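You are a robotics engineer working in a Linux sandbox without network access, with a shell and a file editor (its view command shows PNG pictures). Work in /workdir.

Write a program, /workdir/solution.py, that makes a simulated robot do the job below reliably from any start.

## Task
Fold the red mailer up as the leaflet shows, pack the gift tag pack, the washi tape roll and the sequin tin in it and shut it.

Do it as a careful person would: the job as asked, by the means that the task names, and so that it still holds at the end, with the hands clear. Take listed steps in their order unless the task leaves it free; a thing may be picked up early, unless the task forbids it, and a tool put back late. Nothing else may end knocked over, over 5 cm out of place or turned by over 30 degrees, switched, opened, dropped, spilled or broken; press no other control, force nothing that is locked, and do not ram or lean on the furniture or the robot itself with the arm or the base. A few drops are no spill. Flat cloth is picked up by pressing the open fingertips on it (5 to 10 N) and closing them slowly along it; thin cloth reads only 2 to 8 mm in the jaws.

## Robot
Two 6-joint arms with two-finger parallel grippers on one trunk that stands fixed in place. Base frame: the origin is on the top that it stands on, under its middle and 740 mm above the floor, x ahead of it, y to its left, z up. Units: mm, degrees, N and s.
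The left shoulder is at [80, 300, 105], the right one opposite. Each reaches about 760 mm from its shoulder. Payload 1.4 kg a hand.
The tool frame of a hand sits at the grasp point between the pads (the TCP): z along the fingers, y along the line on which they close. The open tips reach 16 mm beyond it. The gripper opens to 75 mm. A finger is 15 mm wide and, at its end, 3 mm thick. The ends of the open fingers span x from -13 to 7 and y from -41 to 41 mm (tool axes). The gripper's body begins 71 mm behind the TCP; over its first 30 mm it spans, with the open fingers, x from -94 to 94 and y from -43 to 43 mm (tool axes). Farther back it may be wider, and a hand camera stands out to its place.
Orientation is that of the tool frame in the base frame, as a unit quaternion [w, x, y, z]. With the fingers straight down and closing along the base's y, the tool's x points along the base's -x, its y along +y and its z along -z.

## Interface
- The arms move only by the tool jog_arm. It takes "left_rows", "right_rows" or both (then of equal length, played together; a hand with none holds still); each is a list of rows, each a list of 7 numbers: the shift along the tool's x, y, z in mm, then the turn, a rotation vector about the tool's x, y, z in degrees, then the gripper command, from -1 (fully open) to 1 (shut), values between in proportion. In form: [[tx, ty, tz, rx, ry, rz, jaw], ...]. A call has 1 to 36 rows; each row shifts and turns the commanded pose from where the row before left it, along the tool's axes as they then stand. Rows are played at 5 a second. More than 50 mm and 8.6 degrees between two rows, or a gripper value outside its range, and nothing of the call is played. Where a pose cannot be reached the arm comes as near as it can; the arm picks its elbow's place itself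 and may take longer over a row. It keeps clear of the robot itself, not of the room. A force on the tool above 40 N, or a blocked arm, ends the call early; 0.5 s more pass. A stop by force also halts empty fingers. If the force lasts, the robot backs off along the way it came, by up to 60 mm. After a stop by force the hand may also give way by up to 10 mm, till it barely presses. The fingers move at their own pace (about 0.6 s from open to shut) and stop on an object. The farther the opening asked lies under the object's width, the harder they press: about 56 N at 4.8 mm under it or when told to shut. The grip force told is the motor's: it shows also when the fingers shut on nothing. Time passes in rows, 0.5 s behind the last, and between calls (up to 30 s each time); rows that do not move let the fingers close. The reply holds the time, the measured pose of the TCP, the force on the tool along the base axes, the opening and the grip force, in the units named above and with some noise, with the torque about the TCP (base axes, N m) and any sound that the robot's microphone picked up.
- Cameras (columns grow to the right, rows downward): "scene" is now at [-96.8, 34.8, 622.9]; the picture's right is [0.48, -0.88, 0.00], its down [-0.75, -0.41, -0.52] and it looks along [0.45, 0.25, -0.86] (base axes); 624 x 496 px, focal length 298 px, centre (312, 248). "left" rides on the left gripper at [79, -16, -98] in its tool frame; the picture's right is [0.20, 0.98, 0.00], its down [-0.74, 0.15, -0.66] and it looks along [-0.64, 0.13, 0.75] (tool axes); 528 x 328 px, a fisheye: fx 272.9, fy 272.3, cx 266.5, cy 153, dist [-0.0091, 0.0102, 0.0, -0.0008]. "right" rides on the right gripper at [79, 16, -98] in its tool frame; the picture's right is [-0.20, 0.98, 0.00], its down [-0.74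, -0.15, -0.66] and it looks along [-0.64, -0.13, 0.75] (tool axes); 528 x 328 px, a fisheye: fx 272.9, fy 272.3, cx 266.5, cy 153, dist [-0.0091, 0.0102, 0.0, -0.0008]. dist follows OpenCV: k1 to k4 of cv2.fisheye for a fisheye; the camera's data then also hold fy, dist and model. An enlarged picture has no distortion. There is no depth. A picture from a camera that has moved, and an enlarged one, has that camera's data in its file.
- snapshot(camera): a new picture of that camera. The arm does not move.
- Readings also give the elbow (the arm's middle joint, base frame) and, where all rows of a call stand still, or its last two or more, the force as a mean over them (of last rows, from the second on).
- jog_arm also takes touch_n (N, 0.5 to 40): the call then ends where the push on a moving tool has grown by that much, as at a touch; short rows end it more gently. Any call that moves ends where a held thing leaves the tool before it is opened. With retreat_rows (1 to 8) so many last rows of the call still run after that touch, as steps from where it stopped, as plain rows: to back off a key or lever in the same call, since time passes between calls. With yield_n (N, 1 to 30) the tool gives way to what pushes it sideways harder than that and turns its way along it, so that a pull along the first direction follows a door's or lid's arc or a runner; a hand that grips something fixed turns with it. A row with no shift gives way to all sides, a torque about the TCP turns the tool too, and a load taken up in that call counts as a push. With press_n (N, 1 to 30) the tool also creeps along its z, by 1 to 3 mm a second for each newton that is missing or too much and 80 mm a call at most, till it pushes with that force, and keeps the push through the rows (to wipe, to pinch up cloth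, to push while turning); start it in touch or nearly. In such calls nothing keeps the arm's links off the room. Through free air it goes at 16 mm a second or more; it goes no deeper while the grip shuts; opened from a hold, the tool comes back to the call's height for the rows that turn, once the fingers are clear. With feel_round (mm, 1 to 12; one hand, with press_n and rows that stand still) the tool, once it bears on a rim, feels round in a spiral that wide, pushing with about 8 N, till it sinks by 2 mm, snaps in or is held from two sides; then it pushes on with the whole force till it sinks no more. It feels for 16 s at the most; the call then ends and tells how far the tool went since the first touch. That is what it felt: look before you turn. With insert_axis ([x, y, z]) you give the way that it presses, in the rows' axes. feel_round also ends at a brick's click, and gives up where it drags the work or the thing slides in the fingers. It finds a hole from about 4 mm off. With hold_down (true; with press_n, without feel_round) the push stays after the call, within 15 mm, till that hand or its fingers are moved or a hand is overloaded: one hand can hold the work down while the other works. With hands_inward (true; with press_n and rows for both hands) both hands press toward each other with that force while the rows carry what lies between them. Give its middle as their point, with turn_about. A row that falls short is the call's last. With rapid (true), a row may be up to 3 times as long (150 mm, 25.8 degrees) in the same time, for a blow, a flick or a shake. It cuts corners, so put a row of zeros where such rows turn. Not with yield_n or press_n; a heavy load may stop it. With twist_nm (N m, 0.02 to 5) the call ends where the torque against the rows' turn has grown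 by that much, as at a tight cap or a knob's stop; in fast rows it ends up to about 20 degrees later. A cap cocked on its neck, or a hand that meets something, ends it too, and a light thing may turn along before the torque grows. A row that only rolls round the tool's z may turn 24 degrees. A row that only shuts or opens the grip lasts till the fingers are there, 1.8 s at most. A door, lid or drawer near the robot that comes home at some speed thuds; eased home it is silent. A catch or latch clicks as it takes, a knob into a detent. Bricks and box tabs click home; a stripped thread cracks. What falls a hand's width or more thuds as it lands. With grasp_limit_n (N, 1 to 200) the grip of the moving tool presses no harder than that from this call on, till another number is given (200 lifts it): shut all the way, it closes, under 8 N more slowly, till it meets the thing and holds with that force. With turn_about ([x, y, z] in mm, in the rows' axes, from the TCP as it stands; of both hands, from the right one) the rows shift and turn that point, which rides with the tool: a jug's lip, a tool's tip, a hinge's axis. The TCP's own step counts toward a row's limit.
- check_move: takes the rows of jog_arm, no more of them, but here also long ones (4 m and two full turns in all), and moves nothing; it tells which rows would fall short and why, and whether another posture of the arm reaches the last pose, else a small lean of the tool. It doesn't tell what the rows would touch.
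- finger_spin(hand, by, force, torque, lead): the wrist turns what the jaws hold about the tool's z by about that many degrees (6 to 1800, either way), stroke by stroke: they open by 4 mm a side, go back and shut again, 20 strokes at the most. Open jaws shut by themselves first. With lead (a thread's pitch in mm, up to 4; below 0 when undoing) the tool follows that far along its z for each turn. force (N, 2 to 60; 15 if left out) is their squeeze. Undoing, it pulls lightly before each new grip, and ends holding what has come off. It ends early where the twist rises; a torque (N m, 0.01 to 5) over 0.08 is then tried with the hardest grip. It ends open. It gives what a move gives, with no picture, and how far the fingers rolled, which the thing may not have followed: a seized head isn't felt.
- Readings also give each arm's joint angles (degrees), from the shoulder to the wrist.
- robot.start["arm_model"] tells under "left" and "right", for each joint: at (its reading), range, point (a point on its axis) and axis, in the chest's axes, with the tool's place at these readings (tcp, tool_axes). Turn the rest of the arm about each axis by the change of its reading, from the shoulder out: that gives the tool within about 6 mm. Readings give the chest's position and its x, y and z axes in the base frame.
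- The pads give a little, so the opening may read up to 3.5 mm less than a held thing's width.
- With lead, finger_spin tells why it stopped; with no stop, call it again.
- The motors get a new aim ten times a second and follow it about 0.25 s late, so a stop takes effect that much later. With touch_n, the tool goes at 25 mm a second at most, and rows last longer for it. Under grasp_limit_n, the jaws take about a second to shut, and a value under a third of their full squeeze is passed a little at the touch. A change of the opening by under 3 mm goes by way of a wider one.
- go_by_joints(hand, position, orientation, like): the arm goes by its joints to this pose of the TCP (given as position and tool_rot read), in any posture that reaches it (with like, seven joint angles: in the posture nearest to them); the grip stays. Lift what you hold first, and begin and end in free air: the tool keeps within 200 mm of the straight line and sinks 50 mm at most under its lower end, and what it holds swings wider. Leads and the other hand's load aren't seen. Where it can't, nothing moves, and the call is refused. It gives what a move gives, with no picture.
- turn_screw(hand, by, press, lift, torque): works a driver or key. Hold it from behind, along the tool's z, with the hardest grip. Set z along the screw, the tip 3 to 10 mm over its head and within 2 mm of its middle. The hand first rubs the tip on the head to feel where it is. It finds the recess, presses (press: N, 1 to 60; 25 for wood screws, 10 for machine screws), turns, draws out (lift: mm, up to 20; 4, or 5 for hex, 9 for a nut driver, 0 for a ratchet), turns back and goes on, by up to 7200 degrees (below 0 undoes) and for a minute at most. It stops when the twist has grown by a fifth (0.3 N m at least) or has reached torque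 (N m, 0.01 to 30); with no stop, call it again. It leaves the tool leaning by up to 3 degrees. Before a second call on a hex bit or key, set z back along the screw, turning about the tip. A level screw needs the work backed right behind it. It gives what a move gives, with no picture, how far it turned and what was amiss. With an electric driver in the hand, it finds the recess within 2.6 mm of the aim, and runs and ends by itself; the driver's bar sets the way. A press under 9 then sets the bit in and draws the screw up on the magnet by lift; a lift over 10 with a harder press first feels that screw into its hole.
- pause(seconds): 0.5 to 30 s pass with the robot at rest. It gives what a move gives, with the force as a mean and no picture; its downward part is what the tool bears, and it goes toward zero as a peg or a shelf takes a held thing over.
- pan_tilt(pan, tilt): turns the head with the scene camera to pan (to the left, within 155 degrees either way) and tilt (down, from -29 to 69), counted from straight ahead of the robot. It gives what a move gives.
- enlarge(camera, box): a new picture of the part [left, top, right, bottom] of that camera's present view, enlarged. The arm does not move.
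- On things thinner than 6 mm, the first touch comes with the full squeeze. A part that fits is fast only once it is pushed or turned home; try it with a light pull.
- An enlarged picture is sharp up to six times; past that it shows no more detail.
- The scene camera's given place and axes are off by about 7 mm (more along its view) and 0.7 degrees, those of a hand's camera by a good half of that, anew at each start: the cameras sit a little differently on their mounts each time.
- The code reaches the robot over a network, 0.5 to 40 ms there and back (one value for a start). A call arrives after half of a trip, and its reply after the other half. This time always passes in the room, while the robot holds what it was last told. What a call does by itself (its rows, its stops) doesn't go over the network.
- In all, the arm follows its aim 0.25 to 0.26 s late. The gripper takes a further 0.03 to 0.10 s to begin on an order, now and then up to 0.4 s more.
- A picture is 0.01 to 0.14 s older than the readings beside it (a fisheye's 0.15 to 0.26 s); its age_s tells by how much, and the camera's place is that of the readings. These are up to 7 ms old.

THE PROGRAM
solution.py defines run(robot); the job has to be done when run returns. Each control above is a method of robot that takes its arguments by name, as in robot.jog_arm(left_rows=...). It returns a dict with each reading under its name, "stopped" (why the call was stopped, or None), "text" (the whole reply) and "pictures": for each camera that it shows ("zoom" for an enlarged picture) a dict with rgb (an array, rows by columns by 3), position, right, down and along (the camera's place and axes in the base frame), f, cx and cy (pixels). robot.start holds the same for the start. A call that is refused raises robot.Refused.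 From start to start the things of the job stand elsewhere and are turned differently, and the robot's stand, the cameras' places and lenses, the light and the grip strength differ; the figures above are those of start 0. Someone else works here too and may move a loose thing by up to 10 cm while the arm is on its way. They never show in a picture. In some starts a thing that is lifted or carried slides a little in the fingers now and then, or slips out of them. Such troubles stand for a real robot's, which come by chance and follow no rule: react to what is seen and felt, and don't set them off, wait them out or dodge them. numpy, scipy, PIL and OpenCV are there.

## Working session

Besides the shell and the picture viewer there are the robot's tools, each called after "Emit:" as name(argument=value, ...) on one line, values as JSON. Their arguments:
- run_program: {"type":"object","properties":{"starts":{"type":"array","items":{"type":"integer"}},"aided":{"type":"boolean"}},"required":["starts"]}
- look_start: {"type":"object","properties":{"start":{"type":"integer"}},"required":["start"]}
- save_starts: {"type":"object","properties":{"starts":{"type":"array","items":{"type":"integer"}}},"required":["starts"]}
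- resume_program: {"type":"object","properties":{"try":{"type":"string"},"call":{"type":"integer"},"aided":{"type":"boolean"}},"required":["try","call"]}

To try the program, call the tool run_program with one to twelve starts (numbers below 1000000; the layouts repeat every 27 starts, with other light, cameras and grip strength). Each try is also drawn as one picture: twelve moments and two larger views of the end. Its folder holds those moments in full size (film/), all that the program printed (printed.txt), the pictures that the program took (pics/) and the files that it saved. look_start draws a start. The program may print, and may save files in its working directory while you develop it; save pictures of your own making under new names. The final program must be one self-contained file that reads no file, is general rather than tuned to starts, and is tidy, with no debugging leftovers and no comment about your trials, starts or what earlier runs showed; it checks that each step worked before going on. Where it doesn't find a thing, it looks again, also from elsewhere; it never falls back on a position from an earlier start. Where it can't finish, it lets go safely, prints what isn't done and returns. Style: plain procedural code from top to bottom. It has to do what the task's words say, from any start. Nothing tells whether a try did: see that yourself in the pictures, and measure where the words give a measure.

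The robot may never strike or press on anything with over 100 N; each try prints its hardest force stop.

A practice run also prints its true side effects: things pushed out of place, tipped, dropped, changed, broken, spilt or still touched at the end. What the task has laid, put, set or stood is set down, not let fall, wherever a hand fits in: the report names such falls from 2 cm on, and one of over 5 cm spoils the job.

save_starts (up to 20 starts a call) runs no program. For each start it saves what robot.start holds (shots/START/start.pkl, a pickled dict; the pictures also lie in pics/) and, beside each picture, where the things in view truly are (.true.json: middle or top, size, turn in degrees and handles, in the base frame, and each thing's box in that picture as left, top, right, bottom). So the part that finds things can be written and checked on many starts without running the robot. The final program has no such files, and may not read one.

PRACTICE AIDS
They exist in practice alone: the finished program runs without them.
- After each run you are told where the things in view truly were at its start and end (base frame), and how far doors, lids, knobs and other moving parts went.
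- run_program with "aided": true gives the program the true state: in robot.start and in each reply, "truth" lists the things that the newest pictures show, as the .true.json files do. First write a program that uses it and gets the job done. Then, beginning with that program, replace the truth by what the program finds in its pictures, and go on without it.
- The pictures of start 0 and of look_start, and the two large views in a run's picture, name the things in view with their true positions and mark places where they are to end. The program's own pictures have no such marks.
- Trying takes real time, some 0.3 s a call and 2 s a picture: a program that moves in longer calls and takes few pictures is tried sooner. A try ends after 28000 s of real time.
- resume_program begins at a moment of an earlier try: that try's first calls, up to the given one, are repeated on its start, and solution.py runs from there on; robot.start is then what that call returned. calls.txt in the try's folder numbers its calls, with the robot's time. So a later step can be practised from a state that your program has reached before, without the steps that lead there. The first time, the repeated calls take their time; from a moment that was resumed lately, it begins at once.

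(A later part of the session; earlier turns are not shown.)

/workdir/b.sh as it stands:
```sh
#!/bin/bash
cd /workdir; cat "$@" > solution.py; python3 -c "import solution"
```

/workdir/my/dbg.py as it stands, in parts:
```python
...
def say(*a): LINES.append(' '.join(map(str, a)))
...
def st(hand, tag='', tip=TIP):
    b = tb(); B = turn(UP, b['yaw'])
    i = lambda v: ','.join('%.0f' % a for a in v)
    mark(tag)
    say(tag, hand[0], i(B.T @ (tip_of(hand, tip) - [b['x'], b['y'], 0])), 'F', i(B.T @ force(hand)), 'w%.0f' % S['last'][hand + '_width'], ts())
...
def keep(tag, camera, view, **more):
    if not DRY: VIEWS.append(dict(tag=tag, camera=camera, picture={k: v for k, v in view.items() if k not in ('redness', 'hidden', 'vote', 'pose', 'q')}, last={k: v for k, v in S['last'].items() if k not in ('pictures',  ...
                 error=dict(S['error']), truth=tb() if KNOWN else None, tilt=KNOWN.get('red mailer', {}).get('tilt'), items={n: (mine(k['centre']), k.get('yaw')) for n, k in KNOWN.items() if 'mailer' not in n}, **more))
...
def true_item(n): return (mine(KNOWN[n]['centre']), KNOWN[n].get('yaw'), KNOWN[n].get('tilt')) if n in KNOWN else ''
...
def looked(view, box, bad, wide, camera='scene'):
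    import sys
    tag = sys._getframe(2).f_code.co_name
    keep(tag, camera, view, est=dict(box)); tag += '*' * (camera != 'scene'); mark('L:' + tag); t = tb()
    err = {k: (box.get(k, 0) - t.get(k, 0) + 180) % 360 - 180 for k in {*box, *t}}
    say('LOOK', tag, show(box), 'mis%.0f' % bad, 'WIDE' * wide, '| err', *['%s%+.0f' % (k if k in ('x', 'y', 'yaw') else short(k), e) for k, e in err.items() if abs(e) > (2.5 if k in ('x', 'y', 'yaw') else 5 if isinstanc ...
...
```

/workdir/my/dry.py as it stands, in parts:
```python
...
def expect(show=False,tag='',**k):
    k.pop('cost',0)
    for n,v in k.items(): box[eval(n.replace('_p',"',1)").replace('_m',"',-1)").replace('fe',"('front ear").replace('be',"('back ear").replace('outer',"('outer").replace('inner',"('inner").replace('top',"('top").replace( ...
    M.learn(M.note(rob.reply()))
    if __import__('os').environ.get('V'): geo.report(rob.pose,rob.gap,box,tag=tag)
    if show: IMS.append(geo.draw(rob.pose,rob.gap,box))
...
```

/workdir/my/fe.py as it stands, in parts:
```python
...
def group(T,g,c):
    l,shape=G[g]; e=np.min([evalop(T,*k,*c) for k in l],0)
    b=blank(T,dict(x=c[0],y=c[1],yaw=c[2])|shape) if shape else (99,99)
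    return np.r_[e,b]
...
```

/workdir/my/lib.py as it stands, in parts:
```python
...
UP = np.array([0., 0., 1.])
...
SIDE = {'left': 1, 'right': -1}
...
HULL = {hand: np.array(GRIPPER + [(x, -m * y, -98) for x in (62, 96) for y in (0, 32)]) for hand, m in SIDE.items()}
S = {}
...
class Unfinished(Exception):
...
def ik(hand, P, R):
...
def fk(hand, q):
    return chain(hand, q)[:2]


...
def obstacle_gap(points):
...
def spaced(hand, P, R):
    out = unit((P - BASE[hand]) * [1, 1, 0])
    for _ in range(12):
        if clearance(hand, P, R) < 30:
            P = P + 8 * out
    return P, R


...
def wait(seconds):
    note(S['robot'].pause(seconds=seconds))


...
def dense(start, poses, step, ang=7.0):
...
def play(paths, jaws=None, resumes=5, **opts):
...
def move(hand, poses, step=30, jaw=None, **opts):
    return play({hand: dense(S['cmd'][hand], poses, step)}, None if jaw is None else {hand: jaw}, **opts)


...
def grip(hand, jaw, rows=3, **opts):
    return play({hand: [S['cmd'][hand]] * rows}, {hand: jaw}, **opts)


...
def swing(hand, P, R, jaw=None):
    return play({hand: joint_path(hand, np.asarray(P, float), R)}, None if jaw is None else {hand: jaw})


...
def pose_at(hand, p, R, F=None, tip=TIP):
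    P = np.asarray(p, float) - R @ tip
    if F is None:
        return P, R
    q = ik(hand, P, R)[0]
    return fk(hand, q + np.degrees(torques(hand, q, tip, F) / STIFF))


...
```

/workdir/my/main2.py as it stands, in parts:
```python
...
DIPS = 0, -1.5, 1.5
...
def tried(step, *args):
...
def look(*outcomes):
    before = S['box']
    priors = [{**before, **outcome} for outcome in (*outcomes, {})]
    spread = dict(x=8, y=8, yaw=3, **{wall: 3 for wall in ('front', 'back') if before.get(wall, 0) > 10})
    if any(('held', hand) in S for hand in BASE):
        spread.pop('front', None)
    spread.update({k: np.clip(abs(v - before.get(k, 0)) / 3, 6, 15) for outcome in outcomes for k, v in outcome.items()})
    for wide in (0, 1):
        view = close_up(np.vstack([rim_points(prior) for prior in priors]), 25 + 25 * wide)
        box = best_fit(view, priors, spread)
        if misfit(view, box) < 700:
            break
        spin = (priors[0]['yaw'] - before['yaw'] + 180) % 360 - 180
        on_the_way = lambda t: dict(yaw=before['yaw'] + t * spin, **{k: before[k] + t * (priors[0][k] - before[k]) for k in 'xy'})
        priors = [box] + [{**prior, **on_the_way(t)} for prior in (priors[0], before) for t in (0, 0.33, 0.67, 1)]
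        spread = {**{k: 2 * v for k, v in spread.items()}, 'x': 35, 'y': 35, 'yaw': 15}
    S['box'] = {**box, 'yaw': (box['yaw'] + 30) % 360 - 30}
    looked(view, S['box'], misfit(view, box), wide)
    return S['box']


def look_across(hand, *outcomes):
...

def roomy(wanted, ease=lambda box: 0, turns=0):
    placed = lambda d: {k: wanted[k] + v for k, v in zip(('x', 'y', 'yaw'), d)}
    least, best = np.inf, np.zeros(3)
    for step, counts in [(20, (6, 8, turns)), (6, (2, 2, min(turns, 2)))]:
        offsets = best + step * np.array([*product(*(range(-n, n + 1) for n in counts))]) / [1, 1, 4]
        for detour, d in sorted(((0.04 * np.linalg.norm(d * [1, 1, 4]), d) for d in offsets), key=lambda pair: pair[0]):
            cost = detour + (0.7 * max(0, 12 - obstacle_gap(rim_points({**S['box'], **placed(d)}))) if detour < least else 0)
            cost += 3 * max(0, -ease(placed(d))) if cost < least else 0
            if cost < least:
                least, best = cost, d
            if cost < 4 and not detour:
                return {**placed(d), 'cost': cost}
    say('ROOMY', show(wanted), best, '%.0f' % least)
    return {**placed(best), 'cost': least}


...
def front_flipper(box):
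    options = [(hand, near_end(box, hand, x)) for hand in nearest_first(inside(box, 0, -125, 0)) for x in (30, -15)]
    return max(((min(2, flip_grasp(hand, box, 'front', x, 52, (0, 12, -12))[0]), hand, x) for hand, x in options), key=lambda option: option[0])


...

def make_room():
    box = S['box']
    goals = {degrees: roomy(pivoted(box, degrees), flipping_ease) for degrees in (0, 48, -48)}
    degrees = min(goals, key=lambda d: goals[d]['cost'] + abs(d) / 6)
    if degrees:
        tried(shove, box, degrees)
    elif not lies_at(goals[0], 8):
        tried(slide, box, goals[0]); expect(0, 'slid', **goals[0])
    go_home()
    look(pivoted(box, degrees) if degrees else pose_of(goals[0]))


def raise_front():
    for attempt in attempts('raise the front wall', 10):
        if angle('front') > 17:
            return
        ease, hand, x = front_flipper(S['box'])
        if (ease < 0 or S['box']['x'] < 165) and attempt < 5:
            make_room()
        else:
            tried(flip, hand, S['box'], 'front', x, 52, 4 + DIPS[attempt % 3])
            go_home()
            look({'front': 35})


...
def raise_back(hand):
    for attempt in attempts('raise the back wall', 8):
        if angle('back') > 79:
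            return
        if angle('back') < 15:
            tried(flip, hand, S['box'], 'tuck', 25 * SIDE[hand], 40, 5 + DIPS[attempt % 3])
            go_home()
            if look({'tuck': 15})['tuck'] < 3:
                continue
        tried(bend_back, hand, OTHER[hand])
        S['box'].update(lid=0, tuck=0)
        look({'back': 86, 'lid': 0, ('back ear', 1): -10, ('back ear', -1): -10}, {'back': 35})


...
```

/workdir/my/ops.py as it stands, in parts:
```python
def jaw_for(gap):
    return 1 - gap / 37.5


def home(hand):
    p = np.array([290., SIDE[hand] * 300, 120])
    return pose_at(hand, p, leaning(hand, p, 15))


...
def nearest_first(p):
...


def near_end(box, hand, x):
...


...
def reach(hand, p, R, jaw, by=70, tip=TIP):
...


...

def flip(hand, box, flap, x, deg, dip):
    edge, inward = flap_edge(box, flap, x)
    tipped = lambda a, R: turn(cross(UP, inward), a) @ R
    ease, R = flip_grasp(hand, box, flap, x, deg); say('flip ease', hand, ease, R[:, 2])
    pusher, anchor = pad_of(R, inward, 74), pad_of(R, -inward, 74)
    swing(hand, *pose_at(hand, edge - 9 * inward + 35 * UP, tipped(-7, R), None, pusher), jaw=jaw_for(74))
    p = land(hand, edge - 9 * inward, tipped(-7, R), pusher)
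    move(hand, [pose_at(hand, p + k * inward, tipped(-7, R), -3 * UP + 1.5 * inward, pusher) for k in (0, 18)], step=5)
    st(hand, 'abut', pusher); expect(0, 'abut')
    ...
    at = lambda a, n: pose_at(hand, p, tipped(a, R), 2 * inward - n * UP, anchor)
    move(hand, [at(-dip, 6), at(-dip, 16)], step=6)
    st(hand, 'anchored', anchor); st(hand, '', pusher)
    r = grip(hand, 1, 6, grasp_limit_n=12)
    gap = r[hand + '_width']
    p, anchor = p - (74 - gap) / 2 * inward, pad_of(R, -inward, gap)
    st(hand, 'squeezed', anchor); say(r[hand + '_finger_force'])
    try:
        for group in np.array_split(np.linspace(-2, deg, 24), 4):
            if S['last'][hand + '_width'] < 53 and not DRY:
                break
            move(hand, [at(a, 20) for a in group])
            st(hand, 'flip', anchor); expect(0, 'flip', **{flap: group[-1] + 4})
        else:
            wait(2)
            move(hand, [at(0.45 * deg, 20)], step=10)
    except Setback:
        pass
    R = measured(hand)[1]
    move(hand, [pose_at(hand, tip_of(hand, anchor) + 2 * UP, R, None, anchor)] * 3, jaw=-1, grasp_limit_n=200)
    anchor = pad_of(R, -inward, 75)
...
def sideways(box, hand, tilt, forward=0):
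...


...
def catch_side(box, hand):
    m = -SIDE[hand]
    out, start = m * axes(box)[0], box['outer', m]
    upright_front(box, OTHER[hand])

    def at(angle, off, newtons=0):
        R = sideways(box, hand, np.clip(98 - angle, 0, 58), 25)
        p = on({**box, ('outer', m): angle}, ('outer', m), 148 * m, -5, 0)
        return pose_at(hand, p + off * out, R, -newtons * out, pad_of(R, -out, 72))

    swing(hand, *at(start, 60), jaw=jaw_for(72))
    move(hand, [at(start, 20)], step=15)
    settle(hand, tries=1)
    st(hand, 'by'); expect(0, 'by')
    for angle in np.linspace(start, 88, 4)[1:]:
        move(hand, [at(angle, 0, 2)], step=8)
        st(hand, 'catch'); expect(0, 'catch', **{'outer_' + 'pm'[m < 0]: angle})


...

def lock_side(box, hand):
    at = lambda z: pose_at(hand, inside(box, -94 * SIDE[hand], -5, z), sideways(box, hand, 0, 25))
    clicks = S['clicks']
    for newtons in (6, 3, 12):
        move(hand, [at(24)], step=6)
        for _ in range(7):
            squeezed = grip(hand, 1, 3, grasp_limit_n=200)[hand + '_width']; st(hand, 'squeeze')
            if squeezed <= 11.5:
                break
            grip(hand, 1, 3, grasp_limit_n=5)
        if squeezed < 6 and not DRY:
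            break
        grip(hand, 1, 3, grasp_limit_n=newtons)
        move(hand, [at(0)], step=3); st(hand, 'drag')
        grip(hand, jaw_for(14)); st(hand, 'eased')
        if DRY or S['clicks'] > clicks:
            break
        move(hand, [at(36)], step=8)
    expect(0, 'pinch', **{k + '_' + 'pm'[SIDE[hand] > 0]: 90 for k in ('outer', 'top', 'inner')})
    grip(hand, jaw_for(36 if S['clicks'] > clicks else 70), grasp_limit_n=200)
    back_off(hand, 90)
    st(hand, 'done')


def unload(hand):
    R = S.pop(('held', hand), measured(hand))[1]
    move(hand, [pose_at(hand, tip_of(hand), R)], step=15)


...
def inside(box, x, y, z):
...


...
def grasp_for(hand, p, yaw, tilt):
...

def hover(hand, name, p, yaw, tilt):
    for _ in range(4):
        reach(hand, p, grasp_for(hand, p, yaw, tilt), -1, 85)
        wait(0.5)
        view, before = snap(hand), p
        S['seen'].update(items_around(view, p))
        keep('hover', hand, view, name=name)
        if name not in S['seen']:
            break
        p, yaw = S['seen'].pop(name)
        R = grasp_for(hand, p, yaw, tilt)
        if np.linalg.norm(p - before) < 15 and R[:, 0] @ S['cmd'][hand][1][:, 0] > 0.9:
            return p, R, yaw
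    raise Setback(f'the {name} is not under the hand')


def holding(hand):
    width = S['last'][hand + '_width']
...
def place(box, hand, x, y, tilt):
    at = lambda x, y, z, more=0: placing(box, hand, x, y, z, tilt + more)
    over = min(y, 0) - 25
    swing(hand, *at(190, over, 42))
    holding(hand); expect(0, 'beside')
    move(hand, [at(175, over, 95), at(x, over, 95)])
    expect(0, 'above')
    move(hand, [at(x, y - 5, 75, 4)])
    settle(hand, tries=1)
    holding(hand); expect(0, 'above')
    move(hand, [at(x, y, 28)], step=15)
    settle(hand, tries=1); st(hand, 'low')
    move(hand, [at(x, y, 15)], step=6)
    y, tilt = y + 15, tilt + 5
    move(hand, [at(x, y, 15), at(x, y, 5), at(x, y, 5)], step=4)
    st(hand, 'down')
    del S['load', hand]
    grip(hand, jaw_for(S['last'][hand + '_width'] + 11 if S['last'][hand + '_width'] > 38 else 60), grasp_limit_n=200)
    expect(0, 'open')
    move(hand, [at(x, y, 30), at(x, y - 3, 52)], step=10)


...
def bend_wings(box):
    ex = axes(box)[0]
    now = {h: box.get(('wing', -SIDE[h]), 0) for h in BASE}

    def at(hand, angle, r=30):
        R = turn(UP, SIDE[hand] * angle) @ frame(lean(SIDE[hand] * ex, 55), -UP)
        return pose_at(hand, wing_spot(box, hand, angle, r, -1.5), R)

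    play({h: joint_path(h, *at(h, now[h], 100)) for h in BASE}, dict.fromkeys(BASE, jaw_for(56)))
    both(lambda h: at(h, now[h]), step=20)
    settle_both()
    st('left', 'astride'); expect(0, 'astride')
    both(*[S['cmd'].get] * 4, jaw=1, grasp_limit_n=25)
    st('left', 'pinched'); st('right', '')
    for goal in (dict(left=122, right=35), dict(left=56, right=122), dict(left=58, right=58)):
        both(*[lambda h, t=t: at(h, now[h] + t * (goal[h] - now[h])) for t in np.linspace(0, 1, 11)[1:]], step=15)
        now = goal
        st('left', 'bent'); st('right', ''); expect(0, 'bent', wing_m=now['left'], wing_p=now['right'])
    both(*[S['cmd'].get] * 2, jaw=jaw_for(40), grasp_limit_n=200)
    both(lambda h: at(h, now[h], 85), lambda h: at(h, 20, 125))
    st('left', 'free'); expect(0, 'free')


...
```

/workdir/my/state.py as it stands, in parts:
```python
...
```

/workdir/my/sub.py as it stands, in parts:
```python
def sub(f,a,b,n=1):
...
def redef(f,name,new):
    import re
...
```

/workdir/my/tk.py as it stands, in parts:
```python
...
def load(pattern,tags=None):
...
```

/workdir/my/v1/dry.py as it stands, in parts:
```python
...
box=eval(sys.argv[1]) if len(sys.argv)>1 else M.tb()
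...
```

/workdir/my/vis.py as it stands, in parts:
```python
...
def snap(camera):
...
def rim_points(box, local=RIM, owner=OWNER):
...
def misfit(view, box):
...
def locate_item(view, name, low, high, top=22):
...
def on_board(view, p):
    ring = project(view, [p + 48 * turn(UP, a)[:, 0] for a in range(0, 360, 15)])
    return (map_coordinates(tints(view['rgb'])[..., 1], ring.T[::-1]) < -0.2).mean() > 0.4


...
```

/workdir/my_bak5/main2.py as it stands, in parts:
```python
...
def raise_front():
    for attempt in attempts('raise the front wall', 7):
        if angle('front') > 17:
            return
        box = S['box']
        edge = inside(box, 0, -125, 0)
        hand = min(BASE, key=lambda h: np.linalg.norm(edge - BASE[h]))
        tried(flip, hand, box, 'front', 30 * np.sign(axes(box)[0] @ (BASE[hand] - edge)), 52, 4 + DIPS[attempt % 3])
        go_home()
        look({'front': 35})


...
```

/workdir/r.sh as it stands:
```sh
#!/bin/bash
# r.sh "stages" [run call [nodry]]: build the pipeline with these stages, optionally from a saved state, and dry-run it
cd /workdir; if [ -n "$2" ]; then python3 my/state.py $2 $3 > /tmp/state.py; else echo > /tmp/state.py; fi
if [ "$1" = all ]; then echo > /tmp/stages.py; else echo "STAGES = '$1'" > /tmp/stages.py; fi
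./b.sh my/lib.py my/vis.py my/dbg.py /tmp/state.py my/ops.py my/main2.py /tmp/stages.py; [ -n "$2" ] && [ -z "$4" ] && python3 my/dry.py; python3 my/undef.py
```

View /workdir/runs/084_start35/film.png

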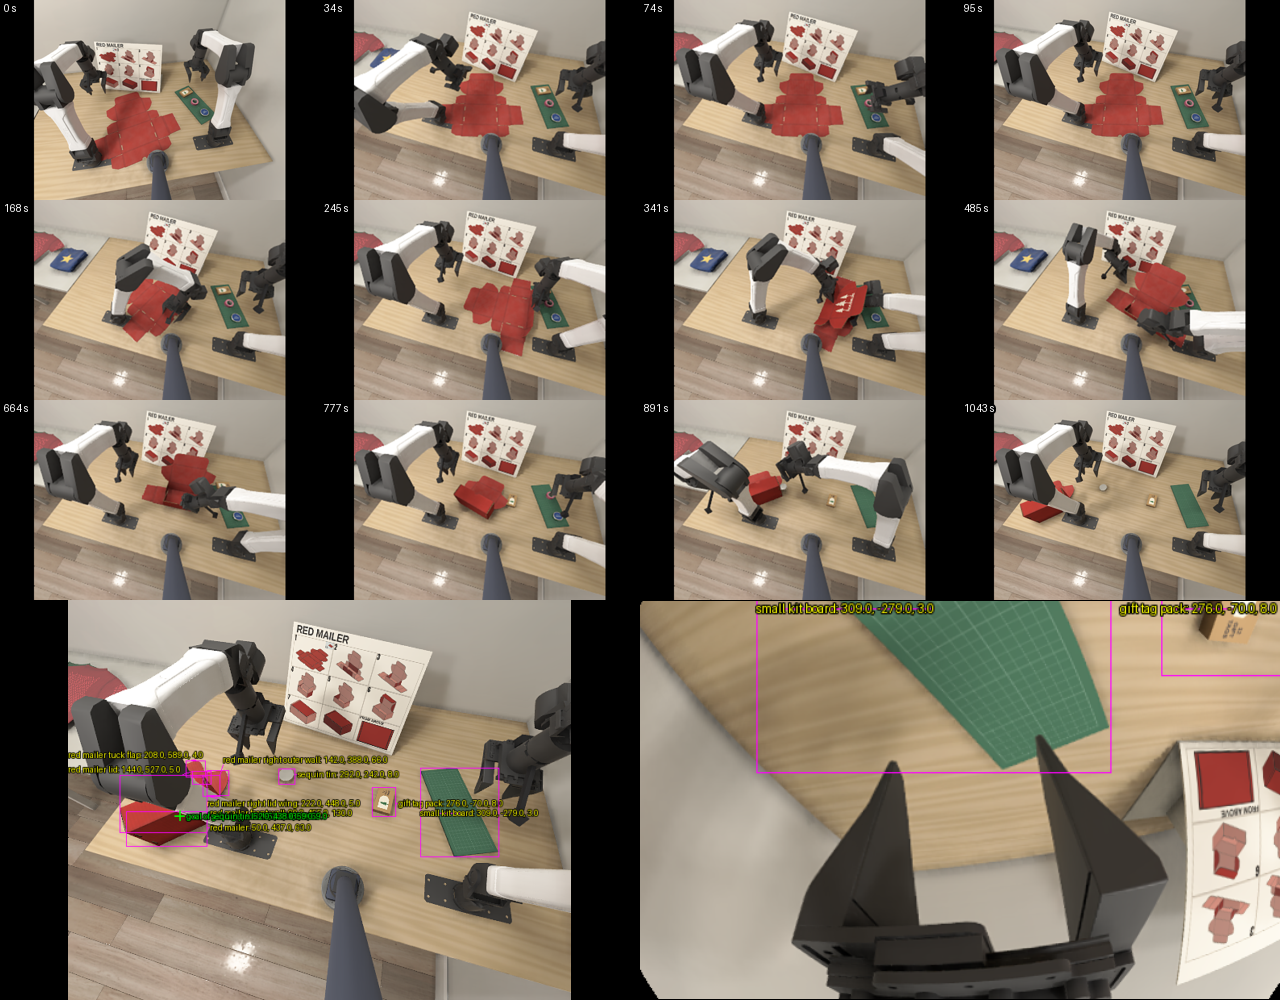

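```bash
cd /workdir; python3 my/state.py 084_start35 | tr ';' '\n' | grep -E "erected|L:fetch|L:erect_side" | head; grep -h "INBOX" runs/084_*/lines.txt runs/083_*/lines.txt | cut -c1-150 | sed -E 's/array//g; s/np.int64//; s/(\(0\.[0-9][0-9])[0-9]*/\1/' | head -60; grep -B14 -A3 "SETBACK" runs/084_start8/lines.txt | cut -c1-150; sed -n 22,32p runs/084_start58/lines.txt | cut -c1-200
```

```text
 300 free L:erect_side
 330 L:erect_side side1
 371 L:erect_side erected
 386 L:fetch
 417 L:fetch
 445 L:fetch
INBOX gift tag pack (0.84, ([295.7,  42.6,   6. ]), (174)) (([296.8,  43.3,  11. ]), 174.0, 0)
INBOX washi tape roll (0.60, ([317.3, -23.2,   6. ]), None) (([316.9, -23.7,  11. ]), 108.0, 0)
INBOX sequin tin (0.69, ([271.5, -37.6,   6. ]), None) (([272. , -37.8,  11. ]), 117.0, 0)
INBOX gift tag pack (0.27, ([127.8, 171.7,   6. ]), (4)) (([277.9, -69.1,   8. ]), -5.0, 0)
INBOX washi tape roll (0.55, ([238.2, 135.8,   6. ]), None) (([237.8, 135.7,  13. ]), -74.0, 2)
INBOX gift tag pack (0.84, ([290. ,  43.3,   6. ]), (176)) (([293. ,  43.8,  11. ]), 174.0, 0)
INBOX washi tape roll (0.61, ([323. , -22.5,   6. ]), None) (([323.5, -22.9,  11. ]), 102.0, 0)
INBOX sequin tin (0.72, ([277.1, -34.5,   6. ]), None) (([277.6, -35.3,  11. ]), 113.0, 0)
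INBOX gift tag pack (0.83, ([289.9,  43.6,   6. ]), (172)) (([291.5,  43.9,  11. ]), 173.0, 0)
INBOX washi tape roll (0.60, ([313. , -23.6,   6. ]), None) (([313.2, -24.2,  11. ]), -143.0, 0)
INBOX sequin tin (0.73, ([267.9, -37.5,   6. ]), None) (([268.2, -39. ,  11. ]), -173.0, 0)
INBOX gift tag pack (0.83, ([286.5,  41.6,   6. ]), (174)) (([287.9,  40.8,  11. ]), 174.0, 0)
INBOX washi tape roll (0.56, ([314.3, -26. ,   6. ]), None) (([313.6, -26.9,  11. ]), 111.0, 0)
INBOX sequin tin (0.74, ([268.6, -41.2,   6. ]), None) (([267.7, -42.4,  11. ]), 130.0, 0)
INBOX gift tag pack (0.80, ([293.2,  39.9,   6. ]), (172)) (([295. ,  39.9,  11. ]), 173.0, 0)
INBOX washi tape roll (0.56, ([312.2, -26.9,   6. ]), None) (([312.6, -26.9,  11. ]), 105.0, 0)
INBOX sequin tin (0.77, ([273.1, -40.3,   6. ]), None) (([273.7, -40.3,  11. ]), 117.0, 0)
INBOX gift tag pack (0.86, ([288.3,  40.9,   6. ]), (174)) (([290.1,  41.9,  11. ]), 175.0, 0)
INBOX washi tape roll (0.60, ([314. , -24.2,   6. ]), None) (([315.2, -24.1,  11. ]), -154.0, 0)
INBOX sequin tin (0.67, ([270.3, -39.8,   6. ]), None) (([270.3, -40.1,  11. ]), 179.0, 0)
INBOX gift tag pack (0.87, ([287.8, -50.8,   6. ]), (186)) (([290.1, -52.2,  11. ]), -175.0, 0)
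INBOX washi tape roll (0.54, ([320.5,  16.5,   6. ]), None) (([321.9,  15.9,  11. ]), -49.0, 0)
INBOX sequin tin (0.75, ([276.2,  31.2,   6. ]), None) (([276.9,  30.8,  11. ]), -21.0, 0)
INBOX gift tag pack (0.77, ([283.2,  42.3,   6. ]), (174)) (([285.1,  41.2,  11. ]), 174.0, 0)
INBOX washi tape roll (0.58, ([317.3, -16.2,   6. ]), None) (([317.6, -18.5,  11. ]), 111.0, 0)
INBOX sequin tin (0.11, ([268.2, -38. ,   6. ]), None) (([264.8, -40. ,  11. ]), 129.0, 0)
INBOX gift tag pack (0.85, ([290.8,  41.4,   6. ]), (174)) (([292.8,  40.6,  11. ]), 174.0, 0)
INBOX washi tape roll (0.60, ([323.1, -17.5,   6. ]), None) (([324.3, -19.1,  11. ]), 100.0, 0)
INBOX sequin tin (0.50, ([278.2, -43.2,   6. ]), None) (([277.5, -44.5,  11. ]), 113.0, 0)
INBOX gift tag pack (0.80, ([284.2,  44.9,   6. ]), (174)) (([286.6,  44.2,  11. ]), 175.0, 0)
INBOX washi tape roll (0.59, ([315.5, -15.5,   6. ]), None) (([316.4, -15.9,  11. ]), -143.0, 0)
INBOX sequin tin (0.22, ([269.5, -39.2,   6. ]), None) (([267.3, -39.7,  11. ]), -174.0, 0)
INBOX gift tag pack (0.65, ([280.2,  44.8,   6. ]), (0)) (([278.5,  44.5,  11. ]), -3.0, 0)
INBOX washi tape roll (0.58, ([308.6, -14.3,   6. ]), None) (([310.1, -15.7,  11. ]), -27.0, 0)
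INBOX sequin tin (0.22, ([273.7, -42.2,   6. ]), None) (([269.9, -43.4,  11. ]), -6.0, 0)
INBOX gift tag pack (0.70, ([288. ,  36.4,   6. ]), (172)) (([289.4,  35.8,  11. ]), 173.0, 0)
INBOX washi tape roll (0.60, ([322.3, -26.1,   6. ]), None) (([322.8, -26. ,  11. ]), -119.0, 0)
INBOX sequin tin (0.04, ([277.8, -50.1,   6. ]), None) (([276.9, -51.3,  11. ]), 162.0, 0)
INBOX gift tag pack (0.71, ([281.6,  45.2,   6. ]), (180)) (([282.4,  46. ,  11. ]), 175.0, 0)
INBOX washi tape roll (0.60, ([313.2, -14.2,   6. ]), None) (([313.4, -14. ,  11. ]), -110.0, 0)
INBOX sequin tin (0.36, ([264.7, -36.3,   6. ]), None) (([262.4, -37. ,  11. ]), -116.0, 0)
INBOX gift tag pack (0.77, ([282.8,  43.7,   6. ]), (-4)) (([281.4,  43.4,  11. ]), -5.0, 0)
INBOX washi tape roll (0.59, ([316. , -17.8,   6. ]), None) (([317.1, -17.7,  11. ]), -10.0, 0)
INBOX sequin tin (0.58, ([272. , -43.1,   6. ]), None) (([272. , -43.5,  11. ]), 25.0, 0)
comb l -82,-10,34 F 1,-1,3 w40 (277,-5,270) F90 B86 L-9 fe-94 be-90 o-90 t-98 i-42
comb l -85,-10,27 F 2,-1,3 w32 (277,-5,270) F90 B86 L-9 fe-93 be-90 o-90 t-98 i-54
squeeze l -96,-10,28 F 1,0,2 w9 (278,-5,270) F89 B86 L-9
HEARD click, click
drag l -96,-7,14 F -2,-1,7 w9 (278,-5,270) F89 B86 L-9
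eased l -96,-8,8 F -1,-0,4 w14 (278,-5,270) F89 B86 L-9
done l -96,-48,78 F -1,1,-1 w36 (278,-5,270) F89 B86 L-9
LOOK erect_side (281,-5,270) F88 B88 L-11 mis684  | err i--15
HOVER gift tag pack 0.56 [ 381. -229.    9.] 116 (array([ 393.7, -255.9,   14. ]), -60.0, 0)
HOVER washi tape roll 0.85 [ 313. -289.    9.] None (array([ 314.8, -294.1,   14. ]), -63.0, 0)
HOVER sequin tin 0.01 [ 514. -337.    9.] None (array([ 234. , -337.4,   14. ]), -63.0, 0)
HOVER gift tag pack 0.47 [ 380. -230.    9.] 120 (array([ 393.7, -255.9,   14. ]), -60.0, 0)
HOVER washi tape roll 0.86 [ 313. -289.    9.] None (array([ 314.8, -294.1,   14. ]), -63.0, 0)
HOVER sequin tin 0.04 [ 420. -309.    9.] None (array([ 234. , -337.4,   14. ]), -63.0, 0)
SETBACK fetch the gift tag pack is not under the hand
UNREACH right 2 3 (array([   0.3,   22.7,   66. ,  100. ,   17.7, -117.1]), np.float64(-12.02679180476484))
UNREACH right 0 1 (array([  -1.5,   28.3,   57.3,  103.7,   17.4, -119. ]), np.float64(-15.681069258387069))
UNREACH right 0 23 (array([  -1.5,   26.4,   59.8,  102. ,   16.7, -113.8]), np.float64(-14.005375328089642))
flip r -31,-35,-13 F 2,4,19 w10 (260,41,57) F8
flipped r -34,-55,38 F -1,0,-2 w75 (256,42,57) F8
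LOOK raise_front (256,42,57) F8 mis138  | err
flip ease right 4.015472349714708 [ 0.  0. -1.]
abut r -29,-129,2 F 3,-6,6 w75 (256,42,57) F8
anchored r -30,-57,4 F 2,-3,19 w74 (256,42,57) F8
 r -29,-131,1 F 2,-3,19 w74 (256,42,57) F8
STOP stopped in row 1 (right hand): the force on the tool passed its limit at 40 N (the readings are from after the stop); the commanded pose is now the measured one []
SETBACK flip stopped in row 1 (right hand): the force on the tool passed its limit at 40 N (the readings are from after the stop); the commanded pose is now the measured one
LOOK raise_front (246,48,57) F10 mis116  | err
flip ease right 4.013514476833722 [ 0.  0. -1.]
```

```bash
cd /workdir; python3 - <<'E'
import pickle,numpy as np
from PIL import Image
V=[v for v in pickle.load(open('runs/084_start8/views.pkl','rb')) if v['tag']=='hover']
print([(v['name'],v['items'].get('gift tag pack')) for v in V[:4]])
Image.fromarray(np.vstack([np.hstack([v['picture']['rgb'] for v in V[i:i+2]]) for i in (0,2)])).save('/tmp/a.png')
E
grep -A14 "SETBACK" runs/084_start8/lines.txt | cut -c1-150 | tail -11;  V=1 ./r.sh "packing" 084_start35 371 2>&1 | grep -E "^!!|UNREACH|SETBACK" | head -20
```

```text
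[('gift tag pack', (array([ 393.73095092, -255.87189713,   14.        ]), -60.0)), ('gift tag pack', (array([ 393.73095092, -255.87189713,   14.        ]), -60.0)), ('gift tag pack', (array([ 393.73095092, -255.87189713,   14.        ]), -60.0)), ('washi tape roll', (array([290.11224993, -52.18545967,  11.        ]), -175.0))]
spot gift tag pack 0.83 [ 395. -253.    9.] 300 (array([ 393.7, -255.9,   14. ]), -60.0, 0)
spot washi tape roll 0.77 [ 315. -289.    9.] None (array([ 314.8, -294.1,   14. ]), -63.0, 0)
spot sequin tin 0.75 [ 235. -332.    9.] None (array([ 234. , -337.4,   14. ]), -63.0, 0)
spot gift tag pack 0.87 [ 394. -254.    9.] 300 (array([ 393.7, -255.9,   14. ]), -60.0, 0)
spot washi tape roll 0.89 [ 315. -290.    9.] None (array([ 314.8, -294.1,   14. ]), -63.0, 0)
spot sequin tin 0.09 [ 234. -333.    9.] None (array([ 234. , -337.4,   14. ]), -63.0, 0)
HOVER gift tag pack 0.50 [ 393. -252.    9.] 300 (array([ 393.7, -255.9,   14. ]), -60.0, 0)
HOVER washi tape roll 0.86 [ 314. -290.    9.] None (array([ 314.8, -294.1,   14. ]), -63.0, 0)
HOVER sequin tin 0.01 [ 508. -313.    9.] None (array([ 234. , -337.4,   14. ]), -63.0, 0)
down [ 392.9 -251.5    9.7] [-0.7 -0.4  5. ]
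gripped [ 392.3 -251.6    9.9] 49.0
!! ['play', 'swing', 'place', 'fetch'] right sweeps ('wing', 1) -1 row 2
```

View /tmp/a.png

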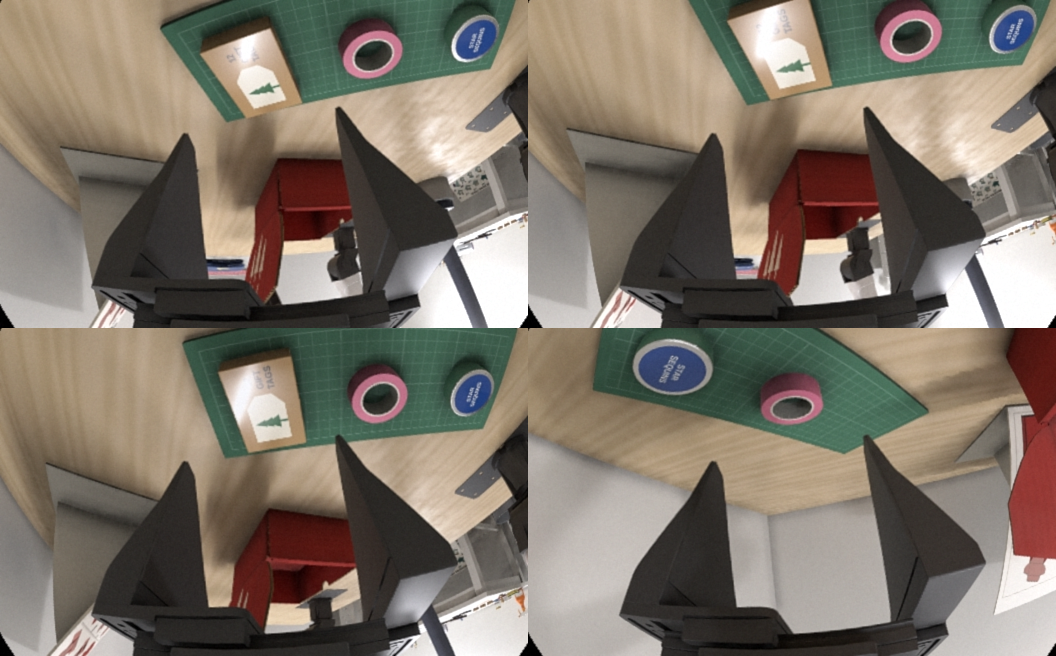

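```bash
cd /workdir; cat my/sub.py; grep -h "^LOOK" runs/08[134]_start*/lines.txt | grep -o -E "^LOOK [a-z_*]+ |mis[0-9]+" | paste - - | sed 's/mis//' | sort -k3 -n | awk '$3>1500' | tail -40 | tr '\n' ';'; cat my/ob.py
```

```text
def sub(f,a,b,n=1):
    s=open(f).read(); assert s.count(a)>=1,(f,a); assert n==0 or s.count(a)==n,(f,a,s.count(a)); open(f,'w').write(s.replace(a,b))
def redef(f,name,new):
    import re
    s=open(f).read(); m=re.search(r'^def %s\(.*?(?=^\S|\Z)'%name,s[0:],re.S|re.M)
    i=s.index('def %s('%name) if s.startswith('def %s('%name) else s.index('\ndef %s('%name)+1
    m=re.search(r'\n(?=[^\s)\]])',s[i+5:]); j=i+5+m.end() if m else len(s)
    open(f,'w').write(s[:i]+(new.strip('\n')+'\n\n\n' if new.strip() else '')+s[j:])
V,O,M,L,D='/workdir/my/vis.py','/workdir/my/ops.py','/workdir/my/main2.py','/workdir/my/lib.py','/workdir/my/dbg.py'
LOOK raise_back 	1501;LOOK erect_side 	1516;LOOK wings 	1535;LOOK close_lid 	1556;LOOK turn_blank 	1563;LOOK erect_side 	1567;LOOK wings 	1575;LOOK ears 	1674;LOOK wings 	2037;LOOK fold_wings 	2505;LOOK raise_back 	2515;LOOK fold_wings 	2811;LOOK turn_blank 	2879;LOOK raise_back 	3279;LOOK fold_wings 	3844;LOOK turn_blank 	3986;LOOK turn_blank 	4960;LOOK pack 	5704;LOOK fetch 	5824;LOOK fetch 	6263;LOOK pack 	6594;import sys,json; sys.path.insert(0,'/workdir')
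from solution import *
def things(s):
    t=json.load(open(f'/workdir/shots/{s}/pics/000_scene.true.json')); t=t if isinstance(t,list) else t['things']
    return {x['name']:x for x in t}
def setobs(s):
    T=things(s); l,b=T['mailer leaflet'],T['small kit board']; B=turn(UP,l['yaw'])
    S['leaflet']=(np.array([*l['centre'][:2],0])-96.5*B[:,1],B); S['board']=(np.array([*b['centre'][:2],0]),turn(UP,b['yaw']),[60,140])
    m=T['red mailer']; S['box']=dict(x=m['centre'][0],y=m['centre'][1],yaw=m['yaw']%360)
```

```bash
cd /workdir; grep -E "^LOOK.*mis(2515|2879|4960)" runs/08[134]_start*/lines.txt | cut -c1-170; python3 - <<'E'
exec(open('/workdir/my/sub.py').read())
# flap lift: firmer squeeze once the flap is off the table
sub(O,"def flip(hand, box, flap, x, deg, dip):","def flip(hand, box, flap, x, deg, dip, squeeze):")
sub(O,"""        for group in np.array_split(np.linspace(-2, deg, 24), 4):
            if S['last'][hand + '_width'] < 53 and not DRY:
                break
            move(hand, [at(a, 20) for a in group])
            st(hand, 'flip', anchor);""","""        for group in np.array_split(np.linspace(-2, deg, 24), 4):
            if S['last'][hand + '_width'] < 53 and not DRY:
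                break
            move(hand, [at(a, 20) for a in group], grasp_limit_n=squeeze if group[0] > 0 else 12)
            st(hand, 'flip', anchor); say('g', S['last'][hand + '_finger_force']);""")
sub(M,"tried(flip, hand, S['box'], 'front', x, 52, 4 + DIPS[attempt % 3])","tried(flip, hand, S['box'], 'front', x, 52, 4 + DIPS[attempt % 3], min(18 + attempt, 24))")
sub(M,"40, 5 + DIPS[attempt % 3])","40, 5 + DIPS[attempt % 3], min(12 + 3 * attempt, 24))")
# side lock
redef(O,'lock_side','''
def lock_side(box, hand):
    at = lambda z, F=None: pose_at(hand, inside(box, -94 * SIDE[hand], 12, z), sideways(box, hand, 0, 42), F)
    clicks = S['clicks']
    for newtons in (6, 6, 12):
        move(hand, [at(24)], step=6)
        for _ in range(7):
            squeezed = grip(hand, 1, 3, grasp_limit_n=200)[hand + '_width']; st(hand, 'squeeze')
            if squeezed <= 11.5:
                break
            grip(hand, 1, 3, grasp_limit_n=5)
        if not 6 < squeezed <= 11.5 and not DRY:
            break
        if grip(hand, 1, 3, grasp_limit_n=newtons)[hand + '_finger_force'] > newtons + 9:
            grip(hand, jaw_for(13))
            grip(hand, 1, 6, grasp_limit_n=newtons); st(hand, 'regrip')
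        move(hand, [at(9)], step=3); st(hand, 'drag')
        move(hand, [at(9, -18 * UP)], step=3); st(hand, 'drag')
        expect(0, 'pinch', **{k + '_' + 'pm'[SIDE[hand] > 0]: 90 for k in ('outer', 'top', 'inner')})
        move(hand, [at(9)], step=10)
        grip(hand, jaw_for(14)); st(hand, 'eased')
        if DRY or S['clicks'] > clicks:
            break
        move(hand, [at(36)], step=8)
    grip(hand, jaw_for(36 if S['clicks'] > clicks else 70), grasp_limit_n=200)
    move(hand, [pose_at(hand, inside(box, -94 * SIDE[hand], -43, 90), sideways(box, hand, 0, 25))])
    st(hand, 'done')
''')
sub(O,"    swing(hand, *at(start, 60), jaw=jaw_for(72))\n    move(hand, [at(start, 20)], step=15)","    reach(hand, inside(box, 250 * m, 0, 40), sideways(box, hand, 56), jaw_for(72), 30)\n    move(hand, [at(start, 60), at(start, 20)], step=15)")
# detours round the mailer
redef(L,'joint_path','''
def joint_path(hand, P, R, start=None):
    start = start or S['cmd'][hand]
    q0, q1 = ik(hand, *start)[0], ik(hand, P, R)[0]
    n = int(max(2, np.abs(q1 - q0).max() / 5))
    lowest = min(P[2], start[0][2])
    stations = [fk(hand, q0 + (q1 - q0) * k / n) for k in range(1, n)]
    return dense(start, [spaced(hand, np.r_[p[:2], max(p[2], lowest)], Q) for p, Q in stations] + [(P, R)], 44, 8.0)
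''')
sub(O,"def hover(hand, name, p, yaw, tilt):",'''def swing_wide(hand, P, R, jaw):
    mailer, (P0, R0), out = rim_points(S['box']), S['cmd'][hand], np.array([0, 70. * SIDE[hand], 20])
    paths = [joint_path(hand, P, R)]
    for via in [(P0 + out, R0), (P + out, R), home(hand)]:
        paths.append(joint_path(hand, *via) + joint_path(hand, P, R, via))
    gap = lambda path: min(min(cdist(p + HULL[hand] @ Q.T, mailer).min(), 35 + min(0, ik(hand, p, Q)[1])) for p, Q in path[:-1] or path)
    play({hand: max(paths, key=lambda path: gap(path) - len(path) / 10)}, {hand: jaw})


def hover(hand, name, p, yaw, tilt):''')
sub(O,"""        reach(hand, p, grasp_for(hand, p, yaw, tilt), -1, 85)
        wait(0.5)
        view, before = snap(hand), p
        S['seen'].update(items_around(view, p))
        keep('hover', hand, view, name=name)
""","""        R = grasp_for(hand, p, yaw, tilt)
        swing_wide(hand, *pose_at(hand, p - 85 * R[:, 2], R), -1)
        wait(0.5)
        view, before = snap(hand), p
        S['seen'].update(items_around(view, p, {**S['seen'], name: (p, yaw)}))
        keep('hover', hand, view, name=name)
""")
sub(O,"    swing(hand, *at(190, over, 42))\n","    swing_wide(hand, *at(190, over, 42), 1)\n")
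redef(V,'items_around','''
def items_around(view, p, expected):
    found = {}
    for name in S['to pack']:
        score, at, yaw = locate_item(view, name, p[:2] - 130, p[:2] + 130)
        if name in expected and score < 0.7:
            near = locate_item(view, name, expected[name][0][:2] - 6, expected[name][0][:2] + 6)
            score, at, yaw = max((score, at, yaw), (near[0] + 0.13, *near[1:]), key=lambda match: match[0])
        if score > 0.5 and not on_board(view, at):
            at, yaw = locate_item(view, name, at[:2] - 21, at[:2] + 21, 16)[1:]
        say('HOVER', name, '%.2f' % score, at, yaw, true_item(name))
        if score > 0.5:
            found[name] = at, yaw
    return found
''')
sub(V,"< -0.2).mean() > 0.4","< -0.2).mean() > 0.25")
# pole and arm bases as obstacles of the raised card
sub(M,"def roomy(wanted,",'''def crowding(box):
    points = rim_points(box)
    x, y, z = points.T
    robot = np.minimum(np.hypot(x + 0.3 * z, y) - 35, np.hypot(x - 60, abs(y) - 300) - 50)[z > 10]
    return 0.7 * max(0, 12 - obstacle_gap(points)) + 1.5 * max(0, 10 - robot.min(initial=10))


def roomy(wanted,''')
sub(M,"(0.7 * max(0, 12 - obstacle_gap(rim_points({**S['box'], **placed(d)}))) if detour < least else 0)","(crowding({**S['box'], **placed(d)}) if detour < least else 0)")
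sub(M,"""    options = [(hand, near_end(box, hand, x)) for hand in nearest_first(inside(box, 0, -125, 0)) for x in (30, -15)]
""","""    edge = inside(box, 0, -125, 0)
    options = [(hand, near_end(box, hand, x)) for hand in nearest_first(edge) if SIDE[hand] * edge[1] > -130 for x in (30, -15)]
""")
sub(M,"def make_room():","def make_room(first):")
sub(M,"goals[d]['cost'] + abs(d) / 6)","goals[d]['cost'] + abs(d) / (6 if first else 3))")
sub(M,"            make_room()","            make_room(attempt == 0)")
sub(M,"""    S['box'] = {**box, 'yaw': (box['yaw'] + 30) % 360 - 30}
    looked(view, S['box'], misfit(view, box), wide)
""","""    S['box'] = {**box, 'yaw': (box['yaw'] + 30) % 360 - 30}
    looked(view, S['box'], misfit(view, box), wide)
    if misfit(view, box) > 5400:
        raise Unfinished('make out how the mailer lies')
""")
E
V=1 ./r.sh "side1" 084_start60 228 2>&1 | tail -12 | cut -c1-420;  ./r.sh "packing" 084_start35 371 2>&1 | tail; ./r.sh "side1" 083_start32 320 2>&1 | tail
```

```text
runs/084_start8/lines.txt:LOOK raise_back (203,-81,-8) F38 B86 L-11 be+-32 be--13 mis2515 WIDE | err y+3 fe--20 be+-19
runs/084_start8/lines.txt:LOOK turn_blank (219,2,312) F77 B66 L-11 be+-32 be--13 mis4960 WIDE | err B-10 F+29 fe-+40 be+-19
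runs/084_start8/lines.txt:LOOK turn_blank (220,-1,312) F52 B70 L-11 be+-32 be--13 mis2879 WIDE | err F+8 fe-+26 be+-23
  File "/workdir/my/state.py", line 12, in <module>
    print('import base64; STATE=pickle.loads(base64.b64decode(%r))'%__import__('base64').b64encode(pickle.dumps((e['S'],e['known']))))
                                                                                                                 ~^^^^^
KeyError: 'S'
Traceback (most recent call last):
  File "/workdir/my/dry.py", line 17, in <module>
    else: box=M.tb()
              ~~~~^^
  File "/workdir/solution.py", line 810, in tb
    if 'red mailer' not in KNOWN: return S['box']
                                         ~^^^^^^^
KeyError: 'box'
done
calls 52 rows 315
!! line catch_side:1174<build_side:1906<tried:1647 right clearance 16
!! line comb_side:1185<build_side:1907<tried:1647 self l.body-r.body 7
done
calls 25 rows 104
```

```bash
cd /workdir; python3 my/state.py 084_start60 | tr ';' '\n' | grep -E "L:erect_side" | head -2; c=$(python3 my/state.py 084_start60 | tr ';' '\n' | grep -E "L:erect_side" | head -1 | awk '{print $1}'); V=1 ./r.sh "side1 side2" 084_start60 $c 2>&1 | grep -E "^(pinch|!!|UNRE|done|calls)" | cut -c1-520
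```

```text
 266 free L:erect_side
 309 L:erect_side
!! line roll_side:1149<build_side:1906<tried:1647 self l.body-r.body 4
!! line roll_side:1159<build_side:1906<tried:1647 self l.body-r.body 6
!! line comb_side:1185<build_side:1907<tried:1647 self l.body-r.body 7
pinch | l q=[-53  -6 132  28 -19  33] sl=43 | fing-1/front 1 | r q=[ 57  -5 139  20 -34  50] sl=36 | fing+1/front ear+1 -0, fing+1/back ear+1 -1, fing+1/outer+1 1, fing+1/top+1 -1, fing+1/inner+1 -1, fing-1/front ear+1 2, fing-1/back ear+1 -1, fing-1/outer+1 -1, fing-1/top+1 -1, fing-1/inner+1 2, rack/front ear+1 4, rack/outer+1 2, rack/top+1 -1, rack/inner+1 2, body/front ear+1 6, body/outer+1 3, body/top+1 2, body/inner+1 3 | self l.body-r.m5 14
!! ['play', 'swing', 'reach', 'hold_wall'] right sweeps ('wing', 1) 9 row 13
!! ['play', 'swing', 'reach', 'hold_wall'] right sweeps ('top', 1) 12 row 20
!! ['play', 'swing', 'reach', 'hold_wall'] right sweeps ('front ear', 1) 11 row 21
pinch | l q=[-56  -5 139  19  34 -48] sl=36 | fing+1/front 11, fing+1/front ear-1 -1, fing+1/back ear-1 -1, fing+1/outer-1 -1, fing+1/top-1 -1, fing+1/inner-1 1, fing-1/front 11, fing-1/front ear-1 -1, fing-1/back ear-1 3, fing-1/outer-1 3, fing-1/top-1 -1, fing-1/inner-1 -1, rack/front 9, rack/front ear-1 2, rack/outer-1 2, rack/top-1 -1, rack/inner-1 1, body/front 9, body/front ear-1 5, body/outer-1 4, body/top-1 2, body/inner-1 3 | r q=[ 53  -6 132  27  19 -33] sl=43 | fing+1/front -1, fing-1/front -1 | self l.m
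done
calls 67 rows 306
```

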